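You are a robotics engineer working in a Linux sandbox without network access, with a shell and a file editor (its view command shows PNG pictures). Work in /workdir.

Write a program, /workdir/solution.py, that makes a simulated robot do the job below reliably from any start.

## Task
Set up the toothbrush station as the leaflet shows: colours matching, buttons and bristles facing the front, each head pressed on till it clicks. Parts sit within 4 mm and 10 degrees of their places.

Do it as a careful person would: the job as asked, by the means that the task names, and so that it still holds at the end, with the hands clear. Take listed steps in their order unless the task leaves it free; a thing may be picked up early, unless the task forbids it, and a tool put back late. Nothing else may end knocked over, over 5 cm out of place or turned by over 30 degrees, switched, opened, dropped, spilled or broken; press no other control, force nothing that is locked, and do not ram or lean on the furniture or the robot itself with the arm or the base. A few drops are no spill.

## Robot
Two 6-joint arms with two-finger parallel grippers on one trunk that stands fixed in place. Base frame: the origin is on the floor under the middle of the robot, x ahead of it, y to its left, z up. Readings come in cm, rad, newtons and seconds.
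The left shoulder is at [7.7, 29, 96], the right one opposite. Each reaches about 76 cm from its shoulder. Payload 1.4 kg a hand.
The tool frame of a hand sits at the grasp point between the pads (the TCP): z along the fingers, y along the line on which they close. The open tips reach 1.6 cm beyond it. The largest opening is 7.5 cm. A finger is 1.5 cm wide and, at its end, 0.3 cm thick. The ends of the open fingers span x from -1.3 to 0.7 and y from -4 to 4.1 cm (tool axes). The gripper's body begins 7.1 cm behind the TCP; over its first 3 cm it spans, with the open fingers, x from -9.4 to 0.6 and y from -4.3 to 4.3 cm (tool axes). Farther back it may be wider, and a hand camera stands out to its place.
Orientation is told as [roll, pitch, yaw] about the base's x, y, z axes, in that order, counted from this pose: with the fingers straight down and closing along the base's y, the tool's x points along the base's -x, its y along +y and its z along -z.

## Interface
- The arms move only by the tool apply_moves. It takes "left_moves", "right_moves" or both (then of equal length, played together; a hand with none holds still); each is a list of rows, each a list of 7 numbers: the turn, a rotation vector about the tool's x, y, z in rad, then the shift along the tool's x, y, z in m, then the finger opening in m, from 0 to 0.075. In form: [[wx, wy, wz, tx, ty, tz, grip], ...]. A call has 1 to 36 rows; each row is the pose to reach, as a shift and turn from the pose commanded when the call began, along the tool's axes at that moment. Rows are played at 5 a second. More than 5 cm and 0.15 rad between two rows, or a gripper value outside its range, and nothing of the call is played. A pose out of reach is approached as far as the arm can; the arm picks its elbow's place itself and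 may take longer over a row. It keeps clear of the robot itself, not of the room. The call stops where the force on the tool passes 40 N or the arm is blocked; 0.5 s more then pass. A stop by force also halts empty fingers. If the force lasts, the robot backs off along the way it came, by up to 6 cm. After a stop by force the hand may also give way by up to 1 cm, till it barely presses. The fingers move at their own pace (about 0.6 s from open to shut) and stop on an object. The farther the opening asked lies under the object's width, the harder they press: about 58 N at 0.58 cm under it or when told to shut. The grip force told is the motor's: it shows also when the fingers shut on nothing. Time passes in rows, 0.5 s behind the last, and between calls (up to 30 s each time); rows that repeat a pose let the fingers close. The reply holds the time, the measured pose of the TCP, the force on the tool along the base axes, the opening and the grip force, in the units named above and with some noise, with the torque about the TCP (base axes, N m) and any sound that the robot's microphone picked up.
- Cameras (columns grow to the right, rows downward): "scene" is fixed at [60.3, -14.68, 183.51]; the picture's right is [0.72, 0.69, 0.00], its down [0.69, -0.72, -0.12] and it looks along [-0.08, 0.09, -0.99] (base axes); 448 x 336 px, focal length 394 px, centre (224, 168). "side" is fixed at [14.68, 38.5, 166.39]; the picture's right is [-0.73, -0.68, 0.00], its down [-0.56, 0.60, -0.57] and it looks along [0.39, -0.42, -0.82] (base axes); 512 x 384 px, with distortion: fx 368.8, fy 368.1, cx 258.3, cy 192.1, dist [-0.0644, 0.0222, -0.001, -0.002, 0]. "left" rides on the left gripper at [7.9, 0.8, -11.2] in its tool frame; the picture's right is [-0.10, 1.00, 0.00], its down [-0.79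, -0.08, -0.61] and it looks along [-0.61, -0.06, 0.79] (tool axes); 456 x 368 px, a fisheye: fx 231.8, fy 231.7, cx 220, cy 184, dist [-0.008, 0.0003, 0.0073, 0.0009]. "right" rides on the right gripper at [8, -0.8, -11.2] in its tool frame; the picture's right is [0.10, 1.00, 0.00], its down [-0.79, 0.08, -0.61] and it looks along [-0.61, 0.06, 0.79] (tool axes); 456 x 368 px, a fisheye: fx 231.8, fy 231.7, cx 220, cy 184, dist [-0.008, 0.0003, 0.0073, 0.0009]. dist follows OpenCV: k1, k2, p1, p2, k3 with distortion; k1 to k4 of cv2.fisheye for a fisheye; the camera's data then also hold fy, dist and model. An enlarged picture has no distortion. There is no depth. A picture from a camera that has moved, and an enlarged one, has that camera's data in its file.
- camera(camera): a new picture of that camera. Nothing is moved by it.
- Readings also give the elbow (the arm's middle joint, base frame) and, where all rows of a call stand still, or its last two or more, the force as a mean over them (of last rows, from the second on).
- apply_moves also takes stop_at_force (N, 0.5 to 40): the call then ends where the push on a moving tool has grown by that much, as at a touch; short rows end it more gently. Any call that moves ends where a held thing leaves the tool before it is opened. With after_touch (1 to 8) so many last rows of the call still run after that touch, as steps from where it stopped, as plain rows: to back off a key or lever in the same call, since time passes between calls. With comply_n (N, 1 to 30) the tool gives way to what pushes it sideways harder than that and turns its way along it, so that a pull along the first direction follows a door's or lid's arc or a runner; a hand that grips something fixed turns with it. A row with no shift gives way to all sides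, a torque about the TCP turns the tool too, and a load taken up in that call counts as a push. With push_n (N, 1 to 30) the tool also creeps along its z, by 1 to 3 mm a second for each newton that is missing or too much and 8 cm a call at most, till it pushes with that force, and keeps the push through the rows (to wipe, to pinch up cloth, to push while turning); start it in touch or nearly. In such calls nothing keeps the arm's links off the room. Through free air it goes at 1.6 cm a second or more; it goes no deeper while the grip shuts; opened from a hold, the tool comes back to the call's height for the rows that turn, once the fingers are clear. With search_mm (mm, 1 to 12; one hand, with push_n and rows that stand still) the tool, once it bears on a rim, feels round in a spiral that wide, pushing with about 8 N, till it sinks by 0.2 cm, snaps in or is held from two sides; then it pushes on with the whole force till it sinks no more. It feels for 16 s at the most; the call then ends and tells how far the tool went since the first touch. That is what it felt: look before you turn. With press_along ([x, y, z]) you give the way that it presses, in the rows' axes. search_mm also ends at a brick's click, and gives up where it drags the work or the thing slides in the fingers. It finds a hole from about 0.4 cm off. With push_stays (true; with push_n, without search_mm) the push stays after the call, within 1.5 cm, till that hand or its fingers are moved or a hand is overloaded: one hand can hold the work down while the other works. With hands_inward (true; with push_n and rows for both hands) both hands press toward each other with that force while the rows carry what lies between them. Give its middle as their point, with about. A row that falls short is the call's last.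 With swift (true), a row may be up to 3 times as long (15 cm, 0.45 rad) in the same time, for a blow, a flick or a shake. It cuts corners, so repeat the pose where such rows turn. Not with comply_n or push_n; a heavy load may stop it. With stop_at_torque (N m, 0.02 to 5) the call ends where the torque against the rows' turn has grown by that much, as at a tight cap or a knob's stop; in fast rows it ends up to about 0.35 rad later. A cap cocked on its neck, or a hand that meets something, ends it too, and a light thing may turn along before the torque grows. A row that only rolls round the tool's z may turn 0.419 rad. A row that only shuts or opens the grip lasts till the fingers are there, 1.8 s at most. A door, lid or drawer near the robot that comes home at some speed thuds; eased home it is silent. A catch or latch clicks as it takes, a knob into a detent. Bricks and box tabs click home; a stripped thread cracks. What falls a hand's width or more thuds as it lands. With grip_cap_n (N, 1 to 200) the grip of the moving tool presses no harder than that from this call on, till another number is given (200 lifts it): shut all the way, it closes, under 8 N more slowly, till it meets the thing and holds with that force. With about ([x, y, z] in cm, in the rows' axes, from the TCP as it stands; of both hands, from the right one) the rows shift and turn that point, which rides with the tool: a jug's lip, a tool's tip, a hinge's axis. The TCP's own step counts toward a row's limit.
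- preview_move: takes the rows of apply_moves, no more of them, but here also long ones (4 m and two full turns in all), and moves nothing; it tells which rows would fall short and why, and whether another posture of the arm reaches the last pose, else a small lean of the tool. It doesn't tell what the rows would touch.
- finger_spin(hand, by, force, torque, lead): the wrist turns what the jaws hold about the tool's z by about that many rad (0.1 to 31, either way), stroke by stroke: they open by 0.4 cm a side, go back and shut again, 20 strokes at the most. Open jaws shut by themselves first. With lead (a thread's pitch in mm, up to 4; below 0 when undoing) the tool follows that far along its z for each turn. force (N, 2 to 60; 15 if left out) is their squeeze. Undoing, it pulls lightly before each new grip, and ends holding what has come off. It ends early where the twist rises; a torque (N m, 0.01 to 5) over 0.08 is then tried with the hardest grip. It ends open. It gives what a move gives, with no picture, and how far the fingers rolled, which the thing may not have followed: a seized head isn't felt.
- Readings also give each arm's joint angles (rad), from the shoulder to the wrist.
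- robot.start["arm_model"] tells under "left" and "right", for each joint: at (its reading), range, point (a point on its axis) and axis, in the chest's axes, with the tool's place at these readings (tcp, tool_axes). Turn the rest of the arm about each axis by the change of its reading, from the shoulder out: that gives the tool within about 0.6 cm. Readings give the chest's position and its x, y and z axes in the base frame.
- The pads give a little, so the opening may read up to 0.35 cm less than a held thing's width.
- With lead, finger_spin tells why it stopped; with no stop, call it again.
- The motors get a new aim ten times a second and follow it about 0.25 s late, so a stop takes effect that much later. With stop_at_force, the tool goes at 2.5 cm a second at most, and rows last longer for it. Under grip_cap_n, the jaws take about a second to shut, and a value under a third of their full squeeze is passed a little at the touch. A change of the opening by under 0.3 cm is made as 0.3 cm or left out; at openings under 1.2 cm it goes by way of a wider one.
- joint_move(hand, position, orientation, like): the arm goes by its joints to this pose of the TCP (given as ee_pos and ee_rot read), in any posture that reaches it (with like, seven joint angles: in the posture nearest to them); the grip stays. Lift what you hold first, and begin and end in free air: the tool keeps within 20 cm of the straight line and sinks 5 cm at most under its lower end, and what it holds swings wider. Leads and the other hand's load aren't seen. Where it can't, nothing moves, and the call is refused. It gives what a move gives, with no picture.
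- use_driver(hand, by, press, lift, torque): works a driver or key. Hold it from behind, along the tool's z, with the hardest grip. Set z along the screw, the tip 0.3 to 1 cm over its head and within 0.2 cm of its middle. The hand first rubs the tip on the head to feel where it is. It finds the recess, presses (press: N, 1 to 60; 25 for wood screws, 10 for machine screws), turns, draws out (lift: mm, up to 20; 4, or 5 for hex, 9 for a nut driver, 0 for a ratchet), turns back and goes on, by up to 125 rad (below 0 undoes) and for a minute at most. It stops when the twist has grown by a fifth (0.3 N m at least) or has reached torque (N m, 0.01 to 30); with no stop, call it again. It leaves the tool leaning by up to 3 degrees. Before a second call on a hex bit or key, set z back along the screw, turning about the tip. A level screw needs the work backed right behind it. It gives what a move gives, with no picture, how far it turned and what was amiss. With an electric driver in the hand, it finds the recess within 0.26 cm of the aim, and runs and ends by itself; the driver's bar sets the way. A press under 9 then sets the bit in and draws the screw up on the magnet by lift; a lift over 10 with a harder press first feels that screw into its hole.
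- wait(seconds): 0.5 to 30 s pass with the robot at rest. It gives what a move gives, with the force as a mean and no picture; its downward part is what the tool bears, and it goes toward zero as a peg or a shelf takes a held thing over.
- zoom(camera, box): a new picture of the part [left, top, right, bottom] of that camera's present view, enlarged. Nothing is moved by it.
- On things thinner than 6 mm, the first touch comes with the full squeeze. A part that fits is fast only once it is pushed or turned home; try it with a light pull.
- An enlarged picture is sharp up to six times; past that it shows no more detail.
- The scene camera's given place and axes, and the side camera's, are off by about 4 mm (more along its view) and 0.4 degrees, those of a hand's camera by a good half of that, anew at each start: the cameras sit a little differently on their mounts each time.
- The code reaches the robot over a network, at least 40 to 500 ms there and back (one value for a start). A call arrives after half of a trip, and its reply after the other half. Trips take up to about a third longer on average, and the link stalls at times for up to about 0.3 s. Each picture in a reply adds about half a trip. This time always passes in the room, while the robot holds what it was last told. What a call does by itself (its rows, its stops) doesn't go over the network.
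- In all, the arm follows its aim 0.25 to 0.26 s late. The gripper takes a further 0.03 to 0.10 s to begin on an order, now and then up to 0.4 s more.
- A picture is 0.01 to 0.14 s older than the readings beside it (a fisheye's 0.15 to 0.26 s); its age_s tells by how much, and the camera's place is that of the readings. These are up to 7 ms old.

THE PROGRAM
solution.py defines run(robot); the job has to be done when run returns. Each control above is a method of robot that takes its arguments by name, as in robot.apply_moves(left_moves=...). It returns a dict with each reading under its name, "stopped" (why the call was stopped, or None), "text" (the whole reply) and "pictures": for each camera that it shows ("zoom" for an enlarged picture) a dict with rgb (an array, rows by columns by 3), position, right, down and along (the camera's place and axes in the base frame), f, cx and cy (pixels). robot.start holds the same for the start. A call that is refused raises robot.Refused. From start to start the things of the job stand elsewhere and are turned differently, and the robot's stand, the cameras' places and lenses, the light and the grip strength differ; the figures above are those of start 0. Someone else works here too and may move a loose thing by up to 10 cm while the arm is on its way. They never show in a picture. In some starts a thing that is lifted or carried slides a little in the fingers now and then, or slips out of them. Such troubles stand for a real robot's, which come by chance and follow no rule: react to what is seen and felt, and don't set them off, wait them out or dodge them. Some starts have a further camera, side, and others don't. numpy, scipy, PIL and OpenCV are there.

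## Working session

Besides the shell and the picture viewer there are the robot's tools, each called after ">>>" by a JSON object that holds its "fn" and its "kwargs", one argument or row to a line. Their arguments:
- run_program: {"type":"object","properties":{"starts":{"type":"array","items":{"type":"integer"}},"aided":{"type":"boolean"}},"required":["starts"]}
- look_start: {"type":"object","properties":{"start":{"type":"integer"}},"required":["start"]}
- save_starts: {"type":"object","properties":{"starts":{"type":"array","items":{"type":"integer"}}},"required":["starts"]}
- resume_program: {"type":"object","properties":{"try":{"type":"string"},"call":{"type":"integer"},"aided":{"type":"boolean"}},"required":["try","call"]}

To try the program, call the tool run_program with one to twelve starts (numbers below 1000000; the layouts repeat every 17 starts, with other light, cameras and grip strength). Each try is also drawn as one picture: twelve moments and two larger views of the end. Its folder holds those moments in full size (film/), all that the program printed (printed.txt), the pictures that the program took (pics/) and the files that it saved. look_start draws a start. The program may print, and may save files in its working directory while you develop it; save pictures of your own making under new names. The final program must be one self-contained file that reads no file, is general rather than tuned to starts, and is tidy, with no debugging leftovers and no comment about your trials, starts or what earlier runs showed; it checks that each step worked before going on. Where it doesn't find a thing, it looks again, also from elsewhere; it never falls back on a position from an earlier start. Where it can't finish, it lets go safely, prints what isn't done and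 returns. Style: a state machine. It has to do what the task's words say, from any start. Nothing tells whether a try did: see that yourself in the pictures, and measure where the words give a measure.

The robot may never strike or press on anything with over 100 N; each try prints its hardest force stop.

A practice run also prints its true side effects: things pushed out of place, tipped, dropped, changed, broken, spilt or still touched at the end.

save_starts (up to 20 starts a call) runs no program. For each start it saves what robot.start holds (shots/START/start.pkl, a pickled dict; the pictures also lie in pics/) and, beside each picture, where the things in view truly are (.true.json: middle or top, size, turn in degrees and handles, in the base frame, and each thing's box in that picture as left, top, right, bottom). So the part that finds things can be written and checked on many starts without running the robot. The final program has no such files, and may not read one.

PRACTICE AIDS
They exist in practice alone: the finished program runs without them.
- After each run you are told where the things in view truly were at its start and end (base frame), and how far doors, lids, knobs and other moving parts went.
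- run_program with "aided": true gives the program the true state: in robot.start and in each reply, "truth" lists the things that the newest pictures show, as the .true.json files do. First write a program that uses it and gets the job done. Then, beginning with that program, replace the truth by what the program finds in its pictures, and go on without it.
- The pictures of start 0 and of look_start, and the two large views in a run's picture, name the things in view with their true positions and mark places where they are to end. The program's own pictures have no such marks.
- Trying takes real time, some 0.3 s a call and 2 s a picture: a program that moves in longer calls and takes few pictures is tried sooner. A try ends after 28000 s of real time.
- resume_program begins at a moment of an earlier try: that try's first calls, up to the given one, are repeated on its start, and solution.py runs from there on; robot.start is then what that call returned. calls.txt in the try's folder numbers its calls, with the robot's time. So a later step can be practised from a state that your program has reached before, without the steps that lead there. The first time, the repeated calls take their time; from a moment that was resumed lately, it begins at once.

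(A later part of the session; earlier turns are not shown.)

```bash
cd /workdir && cat src/p4_arm.py src/p5_world.py
```

```text
# ---------------------------------------------------------------------- arms

JOINTS = [0, 1, 3, 4, 5, 6]
LINK_MASSES = np.array([0.0, 1.4, 1.0, 0.45, 0.35, 0.7])
FRICTION_LAG = np.radians([0.04, 0.22, 0.02, 0.66, 0.38, 0.38])
STIR = np.radians([0.02, 0.02, 0.03, 0.05, 0.05, 0.08])
OPEN = 7.5

# What the readings may be off by: the arm's foot, the joints' zeros, their sag per N m, the
# camera's mount, play in the joints, and a rest that changes slowly with the posture.
FOOT, ZEROS, SAG, MOUNT, PLAY, REST = (slice(k, k + 6) for k in range(0, 36, 6))
ARM_SPREAD = np.r_[0.7, 0.4, 0.4, np.radians([0.5, 1.3, 0.4]),
                   np.radians([0.4, 0.8, 1.3, 2.0, 2.0, 2.5]),
                   np.radians([0.01, 0.08, 0.15, 0.25, 0.35, 0.8]),
                   0.22, 0.22, 0.3, np.radians([0.3, 0.3, 0.3]),
                   np.radians([0.04, 0.03, 0.03, 0.05, 0.09, 0.09]),
                   0.08, 0.08, 0.08, np.radians([0.12, 0.12, 0.12])]


# A finger in the tool's axes: at each z, the x of its slanted edge and its thickness.
FINGER = np.array([(1.45, -0.9, 0.3), (0.8, -1.4, 0.5), (0, -2.0, 0.7), (-1, -2.75, 0.95),
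                   (-2, -3.5, 1.2), (-3.2, -4.9, 1.5), (-4.6, -6.7, 1.8), (-6.1, -9.4, 2.1)])
FINGER_BALLS = np.array([(x, thick / 2, z, thick / 2) for z, back, thick in FINGER for x in
                         np.linspace(back + thick / 2, 0.7 - thick / 2, int(3.7 - back / 3))])
PALM_BALLS = np.array([(x, y, -7.7, 1.4) for x in (-8.2, -6.3, -4.4, -2.5, -0.6) for y in (-3, -1, 1, 3)]
                      + [(-4.4, 0, z, 3.2) for z in (-10.5, -13, -15.5, -18)] + [(-8.3, 0, -10.3, 1.9)])
STALK_BALLS = np.array([(x, 0, -12, 0.7) for x in (-0.5, 1, 2.5, 4, 5.5, 7)] + [(8.5, 0, -12, 1.65)])
FINGERS = slice(0, 2 * len(FINGER_BALLS))


def tool_pose(reply, side):
    spin = Rotation.from_euler("xyz", reply[side + "_ee_rot"]).as_matrix()
    return Pose(reply[side + "_ee_pos"], spin @ FINGERS_DOWN)


class Arm:
    """One arm: its kinematics as read, their estimated errors, and its latest readings."""

    def __init__(self, start, side):
        model, chest = start["arm_model"][side], np.array(start["chest position"])
        self.side, self.sign = side, 1 if side == "left" else -1
        self.q0 = np.array(model["at"])[JOINTS]
        self.limits = np.array(model["range"])[JOINTS]
        self.points = np.array(model["point"])[JOINTS] + chest
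        self.axes = unit(np.array(model["axis"])[JOINTS])
        self.tool0 = Pose(model["tcp"] + chest,
                          Rotation.from_matrix(np.array(model["tool_axes"]).T).as_matrix())
        self.square_up()
        self.lens = start["pictures"][side]
        self.mount = tool_pose(start, side).inverse() @ camera_pose(self.lens)
        self.errors = np.zeros(len(ARM_SPREAD))
        self.errors[SAG] = np.radians([0, 0.04, 0.05, 0.3, 0.9, 0.3])
        self.q, self.trend, self.bias, self.grip = self.q0, np.zeros(6), np.zeros(6), OPEN
        self.read(start)
        self.told = self.q

    def square_up(self):
        """Restates the model with the wrist straight and its axes exactly square to each other."""
        straight = np.r_[self.q0[:4], np.pi / 2, self.q0[5]]
        (self.tool0, points, axes), self.q0 = self.chain(straight), straight
        axes[1:4] = unit(square_to(axes[1], axes[0]))
        axes[4] = unit(square_to(axes[4], axes[1]))
        axes[5] = unit(square_to(square_to(axes[5], axes[1]), axes[4]))
        points[4:] = points[4] + dot(points[5] - points[4], axes[4]) * axes[4]
        self.points, self.axes = points[0] + square_to(points - points[0], axes[1]), axes

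    def read(self, reply):
        """Takes in a reply's readings and returns how far each joint has moved."""
        q = self.solve(tool_pose(reply, self.side))
        moved, self.q = q - self.q, q
        self.opening = reply[self.side + "_opening"]
        self.squeeze = reply[self.side + "_grasp_force"]
        self.force = np.array(reply.get(self.side + "_mean force", reply[self.side + "_force"]))
        return moved

    def chain(self, q):
        """The tool's pose, and each joint's point and axis, for ideal joints at q."""
        turns = turn(along(q - self.q0, self.axes))
        R, p = np.eye(3), np.zeros(3)
        points, axes = np.empty((2,) + q.shape + (3,))
        for i in range(6):
            points[..., i, :], axes[..., i, :] = R @ self.points[i] + p, R @ self.axes[i]
            R = R @ turns[..., i, :, :]
            p = points[..., i, :] - R @ self.points[i]
        return Pose(p, R) @ self.tool0, points, axes

    def solve(self, tool):
        """The ideal joint angles for a tool pose, elbow up. Beyond reach the elbow is straight."""
        (foot, shoulder, elbow, wrist, centre, _), axes = self.points, self.axes
        moved = tool @ self.tool0.inverse()
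        target = moved.out(centre) - foot
        swivel = angle_about(axes[0], centre - foot, target)
        back = turn(along(-swivel, axes[0]))
        R, hinge = back @ moved.R, axes[1]
        aside = np.arcsin(np.clip(dot(R @ axes[5], cross(axes[4], axes[5])), -1, 1))
        pitch = angle_about(hinge, axes[5], R @ axes[5])
        pitched = turn(along(pitch, hinge))
        roll = angle_about(R @ axes[5], pitched @ axes[4], R @ axes[4])
        span = turned(back, target) + foot - pitched @ (centre - wrist) - shoulder
        upper, fore = elbow - shoulder, wrist - elbow
        cos = (dot(span, span) - upper @ upper - fore @ fore) / (2 * norm(upper) * norm(fore))
        bend = np.arccos(np.clip(cos, -1, 1)) - angle_about(hinge, upper, fore)
        lift = angle_about(hinge, upper + turn(along(bend, hinge)) @ fore, span)
        q = self.q0 + np.stack([swivel, lift, bend, pitch - lift - bend, aside, roll], -1)
        return (q + np.pi) % (2 * np.pi) - np.pi

    def weights(self, q):
        """Roughly the torque (N m) that the arm's own weight puts on each joint."""
        tool, points, axes = self.chain(q)
        ends = np.concatenate([points[..., 1:, :], tool.p[..., None, :]], -2)
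        middles = points + np.array([0.5, 0.5, 0.5, 1, 0.2, 0.55])[:, None] * (ends - points)
        borne = np.triu(np.ones((6, 6))) * LINK_MASSES
        moment = borne @ middles - borne.sum(1)[:, None] * points
        return 0.098 * dot(axes, cross(moment, -EZ))

    def bent(self, q):
        return self.errors[ZEROS] + self.errors[PLAY] + self.errors[SAG] * self.weights(q)

    def foot(self):
        origin = Pose(self.points[0])
        return origin.nudged(self.errors[FOOT]) @ origin.inverse()

    def frames(self, q):
        """Where the tool and the joints truly are when the joints read q."""
        tool, points, _ = self.chain(q + self.bent(q))
        foot = self.foot()
        return (foot @ tool).nudged(self.errors[REST]), foot.out(points)

    def hand(self):
        return self.frames(self.q)[0]

    def hand_rates(self):
        """How the true tool pose changes with each error."""
        tool, points, axes = self.chain(self.q + self.bent(self.q))
        J = np.vstack([cross(axes, tool.p - points).T, axes.T])
        return np.hstack([lever(self.points[0], tool.p), J, J * self.weights(self.q),
                          np.zeros((6, 6)), J, np.eye(6)])

    def eye_in_hand(self):
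        return self.mount.nudged(self.errors[MOUNT])

    def joints_for(self, hand):
        """The readings at which the tool truly has this pose."""
        q = self.solve(self.foot().inverse() @ hand.nudged(-self.errors[REST]))
        return q - self.bent(q - self.bent(q))

    def leeway(self, q):
        """How far (rad) a posture is from the joints' ends and from a straight elbow."""
        ends = np.minimum(q - self.limits[:, 0], self.limits[:, 1] - q).min(-1)
        return np.minimum(ends, q[..., 2] - 0.42)

    def gripper_balls(self, opening):
        """The gripper as balls (x, y, z, radius) in the tool's axes; the last is the camera."""
        finger = FINGER_BALLS + (0, opening / 2, 0, 0)
        return np.vstack([finger, finger * (1, -1, 1, 1), PALM_BALLS,
                          STALK_BALLS + (0, self.mount.p[1], 0, 0)])

    @staticmethod
    def link_balls(joints):
        """The links as balls, from the shoulder to the wrist's motor: centres and radii."""
        foot, shoulder, elbow, wrist, centre, _ = np.moveaxis(joints, -2, 0)
        outward = unit(cross(cross(EZ, centre - foot), wrist - centre))
        centres = ([shoulder + k / 6 * (elbow - shoulder) for k in range(6)]
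                   + [elbow + k / 7 * (wrist - elbow) for k in range(8)] + [centre + 6.3 * outward])
        return np.stack(centres, -2), np.r_[[4.2] * 6, 5, 4.2, [3.6] * 5, 4.2, 4.1]

    def balls(self):
        """The whole arm as it stands: centres and radii."""
        (hand, joints), gripper = self.frames(self.q), self.gripper_balls(self.opening)
        centres, radii = self.link_balls(joints)
        return np.vstack([hand.out(gripper[:, :3]), centres]), np.r_[gripper[:, 3], radii]

    def hides(self, points, eye, margin=0.1):
        """Which points lie behind this arm, as the eye sees them."""
        centres, radii = self.balls()
        bulky = (radii > 0.65) & (norm(centres - eye) > 4)
        centres, way = centres[bulky] - eye, unit(points - eye)
        depth = way @ centres.T
        hidden = ((dot(centres, centres) - depth ** 2 < radii[bulky] ** 2) & (depth > 0)
                  & (depth < norm(points - eye)[:, None])).any(1)
        hand = self.hand()
        way, eye = (points - eye) @ hand.R, hand.into(eye)
        for side in (-1, 1):
            normals = np.array([EX, EZ, [-0.8, 0, 0.6], -EZ, -side * EY, [0, side, 0.24]])
            limits = np.array([0.7, 1.6, 1.6, 7.1, -self.opening / 2, self.opening / 2 + 0.7])
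            rate = way @ normals.T
            t = (limits + margin - normals @ eye) / np.where(abs(rate) < 1e-9, 1e-9, rate)
            hidden |= np.where(rate < 0, t, 0).max(1) < np.where(rate >= 0, t, 1.03).min(1)
        return hidden

    def window(self, points):
        """The box in the fisheye picture whose enlargement shows these points."""
        at = (self.hand() @ self.eye_in_hand()).into(points)
        flat = np.clip(at[:, :2] / np.maximum(at[:, 2:], 1.0), (-1.1, -0.92), (1.1, 0.8))
        low, high = flat.min(0), flat.max(0)
        half = max((high - low).max() / 2, 0.17)
        middle = (low + high) / 2
        low, high = np.minimum(low, middle - 0.8 * half), np.maximum(high, middle + 0.8 * half)

        def bend(x, y):
            r = max(np.hypot(x, y), 1e-6)
            return self.lens["f"] * np.arctan(r) / r * np.array([x, y])
        box = [bend(low[0], middle[1])[0], bend(middle[0], low[1])[1],
               bend(high[0], middle[1])[0], bend(middle[0], high[1])[1]]
        box = np.add(box, [self.lens["cx"], self.lens["cy"]] * 2)
        return [int(round(v)) for v in np.clip(box, 0, self.lens["rgb"].shape[1::-1] * 2)]

# --------------------------------------------------------------------- world

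class Body:
    """A rigid thing, placed relative to a parent: the table, a hand or another thing."""

    def __init__(self, name, kind, shape, colour=None):
        self.name, self.kind, self.shape, self.colour = name, kind, shape, colour
        self.middle = LENGTH.get(kind, 0) / 2 * EZ
        self.parent, self.local = None, Pose()
        self.solids = [part for part in shape if part.solid]
        self.skin = np.vstack([np.zeros((0, 3))] + [part.skin() for part in self.solids])

    def bounds(self, pose):
        corners = pose.out(np.vstack([part.corners for part in self.solids]))
        return corners.min(0), corners.max(0)

    def nudge(self, twist):
        about = Pose(self.middle)
        self.local = (self.local @ about).nudged(twist) @ about.inverse()


def spread(shift, degrees, axes=np.eye(3)):
    """A pose's covariance from its standard deviations along the given axes."""
    root = lever(np.zeros(3), np.zeros(3), axes) * np.r_[np.ones(3) * shift,
                                                         np.ones(3) * np.radians(degrees)]
    return root @ root.T


class World:
    """One Kalman filter over both arms' errors and the poses of all things."""

    def __init__(self, arms):
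        self.arms, self.bodies, self.slots = arms, {}, {}
        self.cov = np.zeros((0, 0))
        self.rng = np.random.default_rng(0)
        for side in arms:
            self.reset(side, np.diag(ARM_SPREAD ** 2))

    def reset(self, name, cov):
        if name not in self.slots:
            self.slots[name] = slice(len(self.cov), len(self.cov) + len(cov))
            self.cov = np.pad(self.cov, (0, len(cov)))
        slot = self.slots[name]
        self.cov[slot] = self.cov[:, slot] = 0
        self.cov[slot, slot] = cov

    def loosen(self, name, cov):
        self.cov[self.slots[name], self.slots[name]] += cov

    def put(self, body, parent, local, cov):
        body.parent, body.local = parent, local
        self.bodies[body.name] = body
        self.reset(body.name, cov)

    def hand_over(self, name, parent):
        """Ties a thing to another parent, where it is and with all that is known about it."""
        body, point = self.bodies[name], self.middle(name)
        A = lever(point, point, self.pose(parent).R).T @ (self.rates(name, point) - self.rates(parent, point))
        body.parent, body.local = parent, self.pose(parent).inverse() @ self.pose(name)
        slot, shared = self.slots[name], A @ self.cov
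        self.cov[slot], self.cov[:, slot] = shared, shared.T
        self.cov[slot, slot] = shared @ A.T

    def forget(self, name):
        self.bodies.pop(name, None)

    def arm_moved(self, arm, moved):
        keep = np.ones(len(ARM_SPREAD))
        keep[PLAY] = np.exp(-np.maximum(abs(moved) - 0.001, 0) / 0.004)
        keep[REST] = np.exp(-(norm(moved) / 1.0) ** 1.5)
        slot = self.slots[arm.side]
        arm.errors *= keep
        self.cov[slot] *= keep[:, None]
        self.cov[:, slot] *= keep
        self.cov[slot, slot] += np.diag((1 - keep ** 2) * ARM_SPREAD ** 2)

    def pose(self, name):
        if name is None:
            return Pose()
        if name in self.arms:
            return self.arms[name].hand()
        return self.pose(self.bodies[name].parent) @ self.bodies[name].local

    def middle(self, name):
        return self.pose(name).out(self.bodies[name].middle)

    def eye(self, arm):
        return arm.hand() @ arm.eye_in_hand()

    def rates(self, name, point):
        """How a thing's twist about a point changes with the state."""
        if name in self.arms:
            found = np.zeros((6, len(self.cov)))
            found[:, self.slots[name]] = lever(self.pose(name).p, point) @ self.arms[name].hand_rates()
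            return found
        if name is None:
            return np.zeros((6, len(self.cov)))
        parent = self.bodies[name].parent
        found = self.rates(parent, point)
        found[:, self.slots[name]] += lever(self.middle(name), point, self.pose(parent).R)
        return found

    def seen_rates(self, name, arm):
        """How a thing's twist about its middle, as a hand's camera sees it, changes with the state."""
        point = self.middle(name)
        found = self.rates(name, point) - self.rates(arm.side, point)
        found[:, self.slots[arm.side]][:, MOUNT] -= lever(self.eye(arm).p, point, arm.hand().R)
        return found

    def doubt(self, name, other, point):
        """The largest standard deviation (cm) of a point of one thing relative to another."""
        A = (self.rates(name, point) - self.rates(other, point))[:3]
        return float(np.sqrt(np.linalg.eigvalsh(A @ self.cov @ A.T)[-1]))

    def apply(self, step):
        for side, arm in self.arms.items():
            arm.errors += step[self.slots[side]]
        for name, body in self.bodies.items():
            body.nudge(step[self.slots[name]])

    def update(self, model, information, pull, floor=0.0):
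        """An iterated Kalman step. model() gives the offset from the measurement and its rates;
        the measurement's cost is offset.information.offset / 2 - pull.offset."""
        total = np.zeros(len(self.cov))
        for _ in range(4):
            offset, A = model()
            PA = self.cov @ A.T
            blend = np.linalg.inv(np.eye(len(A)) + information @ (A @ PA + floor))
            step = PA @ blend @ (pull - information @ (offset - A @ total)) - total
            self.apply(step)
            total += step
            if abs(A @ step).max() < 0.02:
                break
        self.cov -= PA @ blend @ information @ PA.T
        self.cov = (self.cov + self.cov.T) / 2

    def visible_edges(self, picture, body, pose):
        """The edges of a thing at this pose that nothing known hides, and how many it has in all."""
        eye = picture.eye.p
        own_eye = pose.into(eye)
        step = np.clip(6 * norm(own_eye - body.middle) / picture.f, 0.12, 1.0)
        parts = []
        for part in body.shape:
            edges = part.edges(own_eye, step)
            for other in body.shape if part.solid else ():
                if other.solid and len(edges):
                    edges = edges[~other.hides(edges.place, own_eye, -0.04)]
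            parts.append(edges)
        edges = Edges.join(parts).placed(pose)
        whole = len(edges)
        edges = edges[picture.shows(edges.place)]
        return edges[~self.hidden(edges.place, eye, [body.name])], whole

    def hidden(self, points, eye, but, arms=None):
        """Which points lie behind an arm or a known thing, as the eye sees them."""
        hidden = np.zeros(len(points), bool)
        if not len(points):
            return hidden
        for arm in self.arms.values() if arms is None else arms:
            hidden |= arm.hides(points, eye)
        way = unit(points - eye)
        for other in self.bodies.values():
            if other.name not in but and other.kind != "leaflet":
                pose = self.pose(other.name)
                for part in other.solids:
                    if norm(square_to(pose.out(part.centre) - eye, way)).min() < part.size + 0.1:
                        hidden |= part.hides(pose.into(points), pose.into(eye), 0.1)
        return hidden

    def search(self, picture, edges, middle, prior):
        """The twist, within the prior, that best lays the edges over their colours."""
        edges = edges[self.rng.permutation(len(edges))[:120]]
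        at, normal, _ = picture.across(edges)
        J = np.stack([(picture.project(edges.place + 1e-3 * (e[:3] + cross(e[3:], edges.place - middle)))
                       - at) / 1e-3 for e in np.eye(6)], 2)
        root = np.linalg.cholesky(prior + 1e-12 * np.eye(6))
        J = np.float32(J @ root)
        mean, shape = np.zeros(6), 1.3 * np.eye(6)
        radius = norm(at - at.mean(0)).mean()
        for _ in range(7):
            scatter = np.sqrt(((np.einsum("nd,ndk->nk", normal, J) @ shape) ** 2).sum(1).mean())
            if scatter < 1.2:
                break
            blur = np.clip(0.25 * scatter, 1.0, max(0.2 * radius, 2.0))
            tried = mean + self.rng.normal(size=(900, 6)) @ shape.T
            where = at + (np.float32(tried) @ J.reshape(-1, 6).T).reshape(len(tried), -1, 2)
            score = -0.002 * len(edges) * (tried ** 2).sum(1)
            for colour in set(edges.colour) - {"any"}:
                image, k = cv2.GaussianBlur(picture.match(colour), (0, 0), blur), edges.colour == colour
                gap = (blur + 1) * normal[k]
                score += (picture.sample(image, where[:, k] - gap)
                          - picture.sample(image, where[:, k] + gap)).sum(1)
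            best = tried[np.argsort(-score)[:30]]
            mean = best[:10].mean(0)
            shape = np.linalg.cholesky(1.4 * np.cov(best.T) + 1e-6 * np.eye(6))
        return root @ mean

    def match(self, picture, body, pose, prior):
        """Fits a thing's edges to a picture, beginning at a pose with a prior covariance."""
        about = Pose(body.middle)
        first = now = pose @ about
        edges, whole = self.visible_edges(picture, body, pose)
        if len(edges) < 12:
            return Match()
        now = now.nudged(self.search(picture, edges, now.p, prior))
        stiffness = np.zeros((7, 7))
        stiffness[:6, :6], stiffness[6, 6] = np.linalg.inv(prior + 1e-12 * np.eye(6)), 1 / 0.3 ** 2
        for reach in (6, 4, 3, 2):
            edges, whole = self.visible_edges(picture, body, now @ about.inverse())
            if len(edges) < 12:
                return Match()
            offset, clear, rate = picture.find_edges(edges, reach)
            J = np.c_[rate, cross(edges.place - now.p, rate), np.ones(len(rate))]
            noise = np.hypot(0.5, 0.02 * norm(rate))
            drift, x = np.r_[first.to(now), 0], np.zeros(7)
            for gate in (3 * reach, 1.5 * reach, reach, 0.7 * reach):
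                miss = offset - J @ x
                weight = clear * np.maximum(1 - (miss / (gate * np.maximum(noise, 1))) ** 2, 0) ** 2
                JW = J.T * weight / noise ** 2 * min(1, 60 / len(edges))
                x = np.linalg.solve(JW @ J + stiffness, JW @ offset - stiffness @ drift)
            now = now.nudged(x[:6])
        information, pull = JW @ J, JW @ (offset - J[:, :6] @ x[:6])
        grow = information[:6, 6] / (information[6, 6] + stiffness[6, 6])
        good = (clear > 0.3) & (abs(offset - J @ x) < 2 * noise)
        drift = first.to(now)
        return Match(now, information[:6, :6] - np.outer(grow, information[6, :6]),
                     pull[:6] - grow * pull[6], good, edges, whole,
                     np.sqrt(drift @ stiffness[:6, :6] @ drift))

    def measure(self, picture, arm, name, least=0.5):
        """Refines a known thing from a picture. The match tells whether it was there."""
        body, picture.eye = self.bodies[name], self.eye(arm)
        A = self.seen_rates(name, arm)
        way = self.middle(name) - picture.eye.p
        floor = spread(0.008 + 0.0003 * norm(way), 0.06 if body.kind in ("station", "board") else 0.3)
        floor[:3, :3] += 0.002 ** 2 * np.outer(way, way)
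        found = self.match(picture, body, self.pose(name), A @ self.cov @ A.T + floor)
        found.ok = found.count >= 12 and found.quality >= least and found.surprise < 8
        if found.ok:
            seen = picture.eye.inverse() @ found.middle

            def model():
                return ((self.eye(arm) @ seen).to(self.pose(name) @ Pose(body.middle)),
                        self.seen_rates(name, arm))
            self.update(model, found.information, found.pull, floor)
            picture.eye = self.eye(arm)
        return found


class Match:
    """How a thing's edges fitted a picture."""

    def __init__(self, middle=None, information=None, pull=None, good=(), edges=(), whole=1,
                 surprise=0.0):
        self.middle, self.information, self.pull = middle, information, pull
        self.good, self.edges, self.surprise = good, edges, surprise
        self.count = int(np.sum(good))
        self.quality = self.count / max(len(edges), 1)
        self.in_view = len(edges) / max(whole, 1)
        self.ok = False
```

```bash
cd /workdir && cat src/p6_plan.py src/p7_rig.py src/p8_skills.py
```

```text
# ------------------------------------------------------------------ planning

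ROBOT_BODY = Block([-60, -50, 0], [17, 50, 93])
SIDE_ROOM = 56.0
FAR = 3.0

# For each kind of part: the heights on its axis where it may be held, the best of them, how far
# beyond the TCP its axis then lies, its width, and by how much the fingers open to take it.
HOLDS = {"handle": ((4.3, 5.4, 6.5, 7.5, 8.7, 9.9), 7.0, 0.3, 2.6, 2.0),
         "ring": ((0.45,), 0.45, 0.7, 2.1, 2.0),
         "head": ((1.5, 2.0, 2.4), 1.8, 0.6, 1.44, 2.2),
         "timer": ((2.5, 4.3, 6.0, 7.4), 6.5, 0.2, 2.2, 2.0),
         "beaker": ((3.0, 4.4, 5.8, 7.0), 5.8, 0.0, 5.6, 1.9)}
PITCHES = np.arange(-150, 151, 5)
YAWS = np.arange(-180, 180, 10)
BACK_OFF = 4.5
RELEASE = 1.2
LIFT = 3.2


def shape_distance(body, points):
    return np.min([part.distance(points) for part in body.solids], 0)


class Grasps:
    """The ways to hold a part: poses of the hand in the part's axes, by hold and by yaw."""

    def __init__(self, body, arm):
        heights, best, depth, self.width, spare = HOLDS[body.kind]
        self.opening = self.width + spare
        by_tips, height, pitch, yaw = combinations((0, 1), heights, PITCHES, YAWS)
        R = aim(pitch, yaw)
        corner = np.maximum(0.9 * np.cos(np.radians(pitch)), -0.7 * np.cos(np.radians(pitch)))
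        overlap = min(0.8, self.width / 2 - 0.32)
        tip_depth = 1.6 + (corner - overlap) / np.maximum(abs(R[:, 2, 0]), 0.1)
        self.hands = Pose(along(height, EZ) - along(np.where(by_tips, tip_depth, depth), R[..., 2]), R)
        self.cost = ((0.15 * (height - best)) ** 2 + ramp(abs(pitch), 55, 150) + 0.1 * (pitch < 0)
                     + by_tips * np.where((abs(R[:, 2, 0]) > 0.7) & (self.width < 3), 0.4, 1e9))
        self.cost[self.cost > 1e6] = np.inf
        shut, wide = arm.gripper_balls(self.width), arm.gripper_balls(self.width + RELEASE)
        shut[FINGERS.stop:, 3] += 0.6
        for balls, back in ((shut, 0), (wide, 1), (wide, 2)):
            live = np.flatnonzero(np.isfinite(self.cost))
            points = self.hands[live].out(balls[:, :3] - back * EZ)
            self.cost[live[(shape_distance(body, points) - balls[:, 3]).min(1) < -0.03]] = np.inf


class Planner:
    """Finds postures and paths that keep the arms clear of everything known."""

    def __init__(self, world):
        self.world, self.grasps = world, {}
        self.rng = np.random.default_rng(0)

    def other(self, arm):
        return self.world.arms["right" if arm.side == "left" else "left"]

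    def load(self, arm):
        return next((b for b in self.world.bodies.values() if b.parent == arm.side), None)

    def room_gaps(self, centres, radii, skip=()):
        """How far each ball is from the table and the things on it, up to FAR."""
        world = self.world
        gaps = np.minimum(centres[..., 2] - world.pose("table").p[2], SIDE_ROOM - abs(centres[..., 1]))
        gaps, radii = np.minimum(gaps - radii, FAR), np.broadcast_to(radii, gaps.shape)
        for body in world.bodies.values():
            if body.name in skip or body.parent in world.arms or not body.solids:
                continue
            pose = world.pose(body.name)
            low, high = (corner + FAR * k for corner, k in zip(body.bounds(pose), (-1, 1)))
            close = np.nonzero((centres[..., 2] - radii < high[2]) & (centres[..., 1] - radii < high[1])
                               & (centres[..., 1] + radii > low[1]) & (centres[..., 0] + radii > low[0]))
            points, sizes, found = pose.into(centres[close]), radii[close], gaps[close]
            for part in body.solids if len(points) else ():
                near = np.flatnonzero(norm(points - part.centre) < part.size + sizes + found)
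                found[near] = np.minimum(found[near], part.distance(points[near]) - sizes[near])
            gaps[close] = found
        return gaps

    def room(self, arm, q, opening, skip=(), passing=False):
        """For each posture: the room that the arm has, as a share of what it should have.
        On the way it should have more, and its load and the other arm count as well."""
        hands, joints = arm.frames(q)
        balls, (links, link_radii) = arm.gripper_balls(opening), arm.link_balls(joints)
        if passing and self.load(arm):
            skin = self.load(arm).local.out(self.load(arm).skin)
            balls = np.vstack([np.c_[skin, np.zeros(len(skin))], balls])
        centres = np.concatenate([links[:, 7:], hands.out(balls[:, :3])], 1)
        radii = np.r_[link_radii[7:], balls[:, 3]]
        wish = np.interp(radii, (0.15, 1.0, 4.0), (1.5, 1.8, 2.8) if passing else (0.5, 1.2, 2.5))
        gaps = np.minimum(self.room_gaps(centres, radii, skip), ROBOT_BODY.distance(centres) - radii)
        ends = np.stack([centres[:, -1], hands.p], 1)
        room = np.minimum((gaps / wish).min(1), norm(ends[:, :, None] - links[:, None, :13]).min((1, 2)) - 7)
        if passing:
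            theirs, their_radii = self.other(arm).balls()
            mine, bulky = (radii > 1.3) | (radii < 0.2), (their_radii > 1.3) | (their_radii < 0.2)
            apart = norm(centres[:, mine, None] - theirs[bulky]) - radii[mine, None] - their_radii[bulky]
            room = np.minimum(room, apart.min((1, 2)) / 4 - 0.25)
        return room

    # ---- paths

    def route(self, arm, goal, opening):
        """The corners of a clear path in joint space from where the arm is to a posture."""
        ends = np.array([arm.q, goal])
        first, last = self.room(arm, ends, opening, passing=True)
        if last < 0:
            return None
        for corners in self.detours(arm, ends):
            path = between(corners, 0.03)
            tools = arm.chain(path)[0]
            way = np.r_[0, np.cumsum(norm(np.diff(tools.p, axis=0)))]
            least = np.minimum(first + 0.06 * way, last + 0.06 * (way[-1] - way)) - 0.08
            if (self.room(arm, path, opening, passing=True) > np.minimum(least, 0.9)).all():
                return corners[1:]
        return None

    def detours(self, arm, ends):
        """Paths between two postures: the straight one, then ones by ever wider ways round."""
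        yield ends
        hands = arm.frames(ends)[0]
        for size in (3, 5, 8, 12, 18, 25):
            rises = [size * EZ, size * (EZ - 0.6 * EX), size * (0.7 * EZ - 0.7 * hands.axis)]
            rises += list(size * (0.6 * EZ + 0.6 * self.rng.normal(size=(8, 2, 3))))
            for rise in rises:
                vias = arm.joints_for(hands.shifted(rise))
                vias = vias[arm.leeway(vias) > 0]
                for chosen in [vias[k:k + 1] for k in range(len(vias))] + [vias] * (len(vias) == 2):
                    yield np.vstack([ends[0], chosen, ends[1]])
        for _ in range(60):
            vias = ends + self.rng.normal(size=(2, 6)) * 0.25 - (0, 0.35, 0, 0, 0, 0)
            if arm.leeway(vias).min() > 0:
                yield np.vstack([ends[0], vias, ends[1]])

    # ---- views

    def vantages(self, arm, points, distance, cost_of_way, but=()):
        """Postures from which the arm's camera sees these points, the best first.
        cost_of_way judges the direction in which the camera looks at them."""
        target = points.mean(0)
        pitch, yaw, aside, scale = combinations(np.arange(-10, 101, 11), np.arange(-96, 97, 12),
                                                (-0.45, 0, 0.45), (0.8, 1, 1.3, 1.7))
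        R = aim(pitch, yaw)
        way = turned(R, unit(np.c_[0 * aside - 0.25, aside, 0 * aside + 0.97]))
        eyes = target - along(distance * scale, way)
        q = arm.joints_for(Pose(eyes - R @ arm.mount.p, R))
        cost = (cost_of_way(way) + abs(np.log(scale)) + 0.4 * abs(aside) + 0.08 * norm(q - arm.q)
                + np.where(arm.leeway(q) > 0.08, 0, np.inf))
        order = np.argsort(cost)[:np.isfinite(cost).sum()]
        for batch in np.split(order, range(60, len(order), 60)) if len(order) else ():
            for i in batch[self.room(arm, q[batch], arm.grip, passing=True) > 1]:
                if self.world.hidden(points, eyes[i], but, [self.other(arm)]).mean() < 0.25:
                    yield q[i]

    # ---- grasps

    def stance_cost(self, arm, body, hands, opening, lift=LIFT):
        """What it costs to take or leave a part with the hand at each of these poses: to go
        between there and above it with the part, and between there and behind it without."""
        width = HOLDS[body.kind][3]
        stations = [(0 * EZ, 0, opening), (lift * EZ, 0, width), (0 * EZ, BACK_OFF, opening),
                    (0 * EZ, BACK_OFF / 3, opening), (lift / 2 * EZ, 0, width)]
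        cost = 3 * hands.R[:, 2, 1] ** 2 + np.where(hands.axis[:, 2] > 0.2, np.inf, 0)
        cost[(arm.leeway(arm.solve(hands)) < -0.1) | (abs(hands.R[:, 2, 1]) > 0.6)] = np.inf
        postures = np.zeros((len(stations), len(cost), 6))
        for k, (rise, back, _) in enumerate(stations):
            live = np.flatnonzero(np.isfinite(cost))
            postures[k, live] = arm.joints_for(hands[live].shifted(rise - back * hands.axis[live]))
            leeway = arm.leeway(postures[k, live])
            cost[live] += np.where(leeway > 0.04, 0.3 * ramp(leeway, 0.5, 0) ** 2, np.inf)
        for k, (_, _, apart) in enumerate(stations):
            live = np.flatnonzero(np.isfinite(cost))
            room = self.room(arm, postures[k, live], apart, [body.name]) if len(live) else live
            cost[live] += np.where(room > 0.25, ramp(room, 1.1, 0) ** 2, np.inf)
        return cost

    def ways_to_hold(self, body, arm):
        if (body.kind, arm.side) not in self.grasps:
            self.grasps[body.kind, arm.side] = Grasps(body, arm)
        return self.grasps[body.kind, arm.side]

    def grasp_costs(self, arm, body, pose, taking, lift=LIFT):
        """The cost of each way to hold a part at this pose, by hold and by yaw."""
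        grasps = self.ways_to_hold(body, arm)
        cost, live = grasps.cost / 2, np.flatnonzero(np.isfinite(grasps.cost))
        cost[live] += self.stance_cost(arm, body, pose @ grasps.hands[live],
                                       grasps.opening if taking else grasps.width + RELEASE, lift)
        return cost.reshape(-1, len(YAWS))

    def staging_costs(self, arm, body, stages, costs, taking):
        """For each of some poses of a part: the cheapest way to hold it there, with its cost."""
        grasps, costs = self.ways_to_hold(body, arm), costs.flatten()
        live, balls = np.flatnonzero(np.isfinite(costs)), arm.gripper_balls(grasps.opening)
        hands = stages[0] @ grasps.hands[live]
        lowest = (hands.out(balls[:, :3])[..., 2] - balls[:, 3]).min(1) - stages[0].out(body.skin)[:, 2].min()
        costs[live] += np.where((hands.axis[:, 2] < -0.3) & (lowest > 0.15), 6 * hands.R[:, 2, 1] ** 2, np.inf)
        jumbled = costs + self.rng.uniform(0, 0.7, len(costs))
        best = np.argsort(jumbled)[:min(14, np.isfinite(costs).sum())]
        found = np.full((len(stages.p), len(best) + 1), np.inf)
        if len(best):
            stage, way = combinations(range(len(stages.p)), best)
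            found[:, :-1] = (costs[way] + self.stance_cost(
                arm, body, stages[stage] @ grasps.hands[way],
                grasps.opening if taking else grasps.width + RELEASE)).reshape(len(found), -1)
        return found.min(1), np.r_[best, 0][found.argmin(1)]

    def stages(self, body, attitude, spots, count):
        """Free poses for a part in this attitude, turned any way, on some of these spots."""
        poses = Pose(spots[self.rng.integers(len(spots), size=4 * count)],
                     yawed(self.rng.uniform(0, 360, 4 * count)) @ attitude)
        lowest = (body.skin @ attitude[2]).min()
        poses = poses.shifted(-square_to(poses.R @ body.middle, EZ) - lowest * EZ)
        skin = poses.out(body.skin)
        floor, skin[..., 2] = skin[..., 2].min(1), np.maximum(skin[..., 2], skin[..., 2].min(1)[:, None] + 1)
        board = self.world.pose("board")
        inside = (abs(board.into(skin)[..., :2]) < np.array(BOARD_HALF) - 0.7).all((1, 2))
        free = self.room_gaps(skin, 0, [body.name]).min(1) > 0.95
        return poses[np.flatnonzero(free & (inside | (floor < board.p[2] - 0.5)))[:count]]

    def transfer(self, body, goal, turn_cost, spots, lift=LIFT):
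        """The next move that brings a part toward a goal: an arm, the hand's pose in the part's
        axes, and where to put it down on the way (None: at the goal). turn_cost says what it
        costs, by YAWS, to leave it turned at the goal. None if there is no such move."""
        arms, pose = list(self.world.arms.values()), self.world.pose(body.name)
        take = [self.grasp_costs(arm, body, pose, True) for arm in arms]
        leave = [self.grasp_costs(arm, body, goal, False, lift) for arm in arms]
        leave = [np.min([np.roll(costs, -yaw // 10, 1) + extra for yaw, extra in zip(YAWS, turn_cost)], 0)
                 for costs in leave]
        options = [((a + b).min(), arm, (a + b).argmin(), None) for arm, a, b in zip(arms, take, leave)]
        if min(option[0] for option in options) > 2.5:
            for arm, costs in zip(arms, take):
                options += self.staged_options(arm, body, costs, leave, spots)
        cost, arm, way, stage = min(options, key=lambda option: option[0])
        return (arm, self.ways_to_hold(body, arm).hands[way], stage) if cost < np.inf else None

    def staged_options(self, arm, body, take, leave, spots):
        """Moves that put a part down, standing or lying, where a hand can take it to the goal."""
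        if not np.isfinite(take.min()):
            return []
        side = self.ways_to_hold(body, arm).hands.R[take.argmin(), :, 1]
        up = cross(EZ, side) * np.sign(cross(EZ, side) @ self.world.pose(body.name).R[2] + 1e-6)
        attitudes = [np.eye(3)] * (body.kind != "handle")
        attitudes += [np.array([EZ, cross(up, EZ), up])] * (body.kind != "ring")
        options = []
        for attitude in attitudes:
            stages = self.stages(body, attitude, spots, 250)
            if not len(stages.p):
                continue
            first, way = self.staging_costs(arm, body, stages, take, False)
            order = np.argsort(first)[:min(150, np.isfinite(first).sum())]
            for helper, costs in zip(self.world.arms.values(), leave) if len(order) else ():
                total = 1.5 + first[order] + self.staging_costs(helper, body, stages[order], costs, True)[0]
                best = order[total.argmin()]
                options.append((total.min(), arm, way[best], stages[best]))
        return options

# ----------------------------------------------------------------------- rig

class Setback(Exception):
    """A step has not gone as planned."""


class Rig:
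    """The robot's two arms and cameras, with the world as it is known."""

    def __init__(self, robot):
        self.robot = robot
        self.arms = {side: Arm(robot.start, side) for side in ("left", "right")}
        self.world = World(self.arms)
        self.planner = Planner(self.world)

    def play(self, arm, postures, grip=None, free=True, **how):
        """Moves through joint postures, one a row, leading each joint by its friction's lag.
        What a free move falls short by is made up for in the next ones."""
        arm.grip = arm.grip if grip is None else grip
        aims, before = [], arm.q
        for step in np.diff(np.vstack([arm.q, postures]), axis=0):
            arm.trend = np.clip(arm.trend + step / STIR, -1, 1)
            aims.append(arm.trend * FRICTION_LAG + arm.bias)
        aims = postures + np.array(aims)
        reply = self.send(arm, arm.chain(arm.told)[0].inverse() @ arm.chain(aims)[0], **how)
        arm.told, short = aims[-1], postures[-1] - arm.q
        if reply["stopped"] or abs(short).max() > 0.06:
            self.anchor(arm)
        elif free:
            arm.bias += short * (0.4 + 0.5 * ramp(norm(arm.q - before), 0.05, 0.5))
        return reply

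    def send(self, arm, rows, **how):
        rows = np.c_[turn_of(rows.R), rows.p / 100, np.full(len(rows.p), arm.grip / 100)]
        reply = self.robot.apply_moves(**{arm.side + "_moves": rows.round(6).tolist()}, **how)
        self.world.arm_moved(arm, arm.read(reply))
        return reply

    def anchor(self, arm):
        """After a stop the command lies where the arm is."""
        arm.told, arm.trend, arm.bias = arm.q, np.zeros(6), np.zeros(6)

    def stay(self, arm, rows=2, **how):
        return self.send(arm, Pose(np.zeros((rows, 3))), **how)

    def follow(self, arm, corners, pace=3.5, **how):
        """Goes by straight lines in joint space through postures, at up to pace cm a row."""
        path = between(np.vstack([arm.q, corners]), 0.02)
        tools = arm.chain(path)[0]
        steps = tools[:-1].to(tools[1:])
        size = np.maximum(norm(steps[:, :3]) / pace, norm(steps[:, 3:]) / min(0.11, 0.04 * pace))
        way = np.r_[0, np.cumsum(size + 1e-9)]
        count = int(way[-1]) + 2
        marks = np.arange(1, count + 1)
        marks = np.r_[(marks[:-1] - 0.5) / (count - 1), 1, 1] * way[-1]
        postures = np.array([np.interp(marks, way, joint) for joint in path.T]).T
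        for first in range(0, len(postures), 24):
            reply = self.play(arm, postures[first:first + 24], **how)
            if reply["stopped"]:
                break
        return reply

    def glide(self, arm, hand, pace=1.0, **how):
        """Moves the hand on a straight line to a pose."""
        return self.follow(arm, arm.joints_for(line(arm.hand(), hand, 1.0)), pace, **how)

    def settle(self, arm, hand, within=0.05, tries=4):
        """Closes the gap that friction leaves between the hand and a pose."""
        for _ in range(tries):
            miss = arm.hand().to(hand)
            if norm(miss[:3]) < within and norm(miss[3:]) < within / 8:
                break
            self.play(arm, np.tile(arm.joints_for(hand), (2, 1)))

    def travel(self, arm, q, grip=None):
        """Goes to a posture by a clear path, with the other arm out of the way if need be."""
        opening = max(arm.opening, grip or 0)
        route = self.planner.route(arm, q, opening)
        other = self.planner.other(arm)
        if route is None and norm(other.q - self.parking(other)) > 0.1:
            way = self.planner.route(other, self.parking(other), other.opening)
            if way is not None:
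                self.follow(other, way)
                route = self.planner.route(arm, q, opening)
        if route is None:
            raise Setback("there is no clear path for the %s arm" % arm.side)
        loaded = self.planner.load(arm) is not None
        reply = self.follow(arm, route, 2.5 if loaded else 3.5, grip=grip)
        if reply["stopped"] or abs(arm.q - q).max() > 0.06:
            raise Setback("the %s arm was stopped on its way" % arm.side)

    @staticmethod
    def parking(arm):
        return arm.solve(Pose([28, arm.sign * 42, 105], aim(20, arm.sign * 25)))

    def park(self, arm):
        if norm(arm.q - self.parking(arm)) > 0.1:
            self.travel(arm, self.parking(arm))

    def set_grip(self, arm, opening, force=200):
        arm.grip = opening
        return self.stay(arm, grip_cap_n=force)

    def look(self, arm, points):
        """An enlarged picture of these points from a hand's camera."""
        data = self.robot.zoom(camera=arm.side, box=arm.window(points))["pictures"]["zoom"]
        picture = Picture(data)
        q = arm.solve(picture.eye @ arm.mount.inverse())
        self.world.arm_moved(arm, q - arm.q)
        arm.q, picture.eye = q, self.world.eye(arm)
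        return picture

    def see(self, arm, names, margin=0.5, also=True):
        """Pictures these things and measures them. Returns their matches."""
        world, points = self.world, []
        for name in names:
            skin = world.pose(name).out(world.bodies[name].skin)
            pad = margin + min(2.5 * world.doubt(name, arm.side, world.middle(name)), 3)
            points += [skin + pad * way for way in np.vstack([np.eye(3), -np.eye(3)])]
        return self.measure(arm, self.look(arm, np.vstack(points)), names, also)

    def measure(self, arm, picture, names, also=True):
        world = self.world
        order = sorted((b for b in world.bodies.values() if b.shape and (also or b.name in names)),
                       key=lambda b: (b.kind not in ("station", "board"), b.name not in names))
        return {b.name: world.measure(picture, arm, b.name) for b in order}

    def view(self, arm, points, distance, cost_of_way, but=()):
        """Brings a camera to where it sees these points. False if there is no such place."""
        for q, _ in zip(self.planner.vantages(arm, points, distance, cost_of_way, but), range(4)):
            route = self.planner.route(arm, q, arm.opening)
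            if route is not None:
                return not self.follow(arm, route)["stopped"]
        return False

# -------------------------------------------------------------------- skills

GRIP_FORCE = {"handle": 35, "ring": 7, "head": 50, "timer": 15, "beaker": 15}


class Worker(Rig):
    """Takes parts and puts them down."""

    def take(self, arm, body, grasp):
        world, name = self.world, body.name
        width, spare = HOLDS[body.kind][3:]

        def hand(back=0.0):
            return world.pose(name) @ grasp @ Pose(-back * EZ)
        self.travel(arm, arm.joints_for(hand(BACK_OFF)), width + spare)
        if not self.see(arm, [name], 2.0)[name].ok:
            raise Setback("the %s is not where it was" % name)
        self.glide(arm, hand(BACK_OFF - 1))
        if self.glide(arm, hand(), stop_at_force=12)["stopped"]:
            raise Setback("the hand met something beside the %s" % name)
        self.see(arm, [name], 1.0)
        self.settle(arm, hand(), 0.07, 2)
        self.set_grip(arm, 0.0, GRIP_FORCE[body.kind])
        self.attach(arm, body)
        self.glide(arm, arm.hand().shifted(LIFT * EZ), 0.7)
        self.see(arm, [name])

    def attach(self, arm, body):
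        """The fingers have shut on a part: it rides with the hand, centred between them."""
        world = self.world
        world.hand_over(body.name, arm.side)
        world.loosen(body.name, spread([0.03, 0.3, 0.03], [2, 1.0, 2])
                     + spread(0, [0, 0, 3], body.local.R))
        ends = np.array([-1, 1]) * max(body.middle[2], 1.5)

        def model():
            points = body.local.out(body.middle + along(ends, EZ))
            A = np.zeros((2, len(world.cov)))
            A[:, world.slots[body.name]] = [lever(points.mean(0), point)[1] for point in points]
            return points[:, 1], A
        world.update(model, np.eye(2) / 0.03 ** 2, np.zeros(2))

    def watch(self, arm, point, radius, names):
        """Has the other hand's camera look across the working hand's line of sight."""
        other, world = self.planner.other(arm), self.world
        sight = unit(square_to(point - world.eye(arm).p, EZ))
        points = point + radius * np.vstack([np.eye(3), -np.eye(3)]) / 3
        return self.view(other, points, 17, lambda way: 2 * (way @ sight) ** 2 + 3 * (way[:, 2] + 0.4) ** 2,
                         names)

    def release(self, arm, body):
        world = self.world
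        self.set_grip(arm, HOLDS[body.kind][3] + RELEASE)
        world.hand_over(body.name, "station")
        world.loosen(body.name, spread(0.15, 2.0))
        self.glide(arm, arm.hand() @ Pose(-BACK_OFF * EZ))
```

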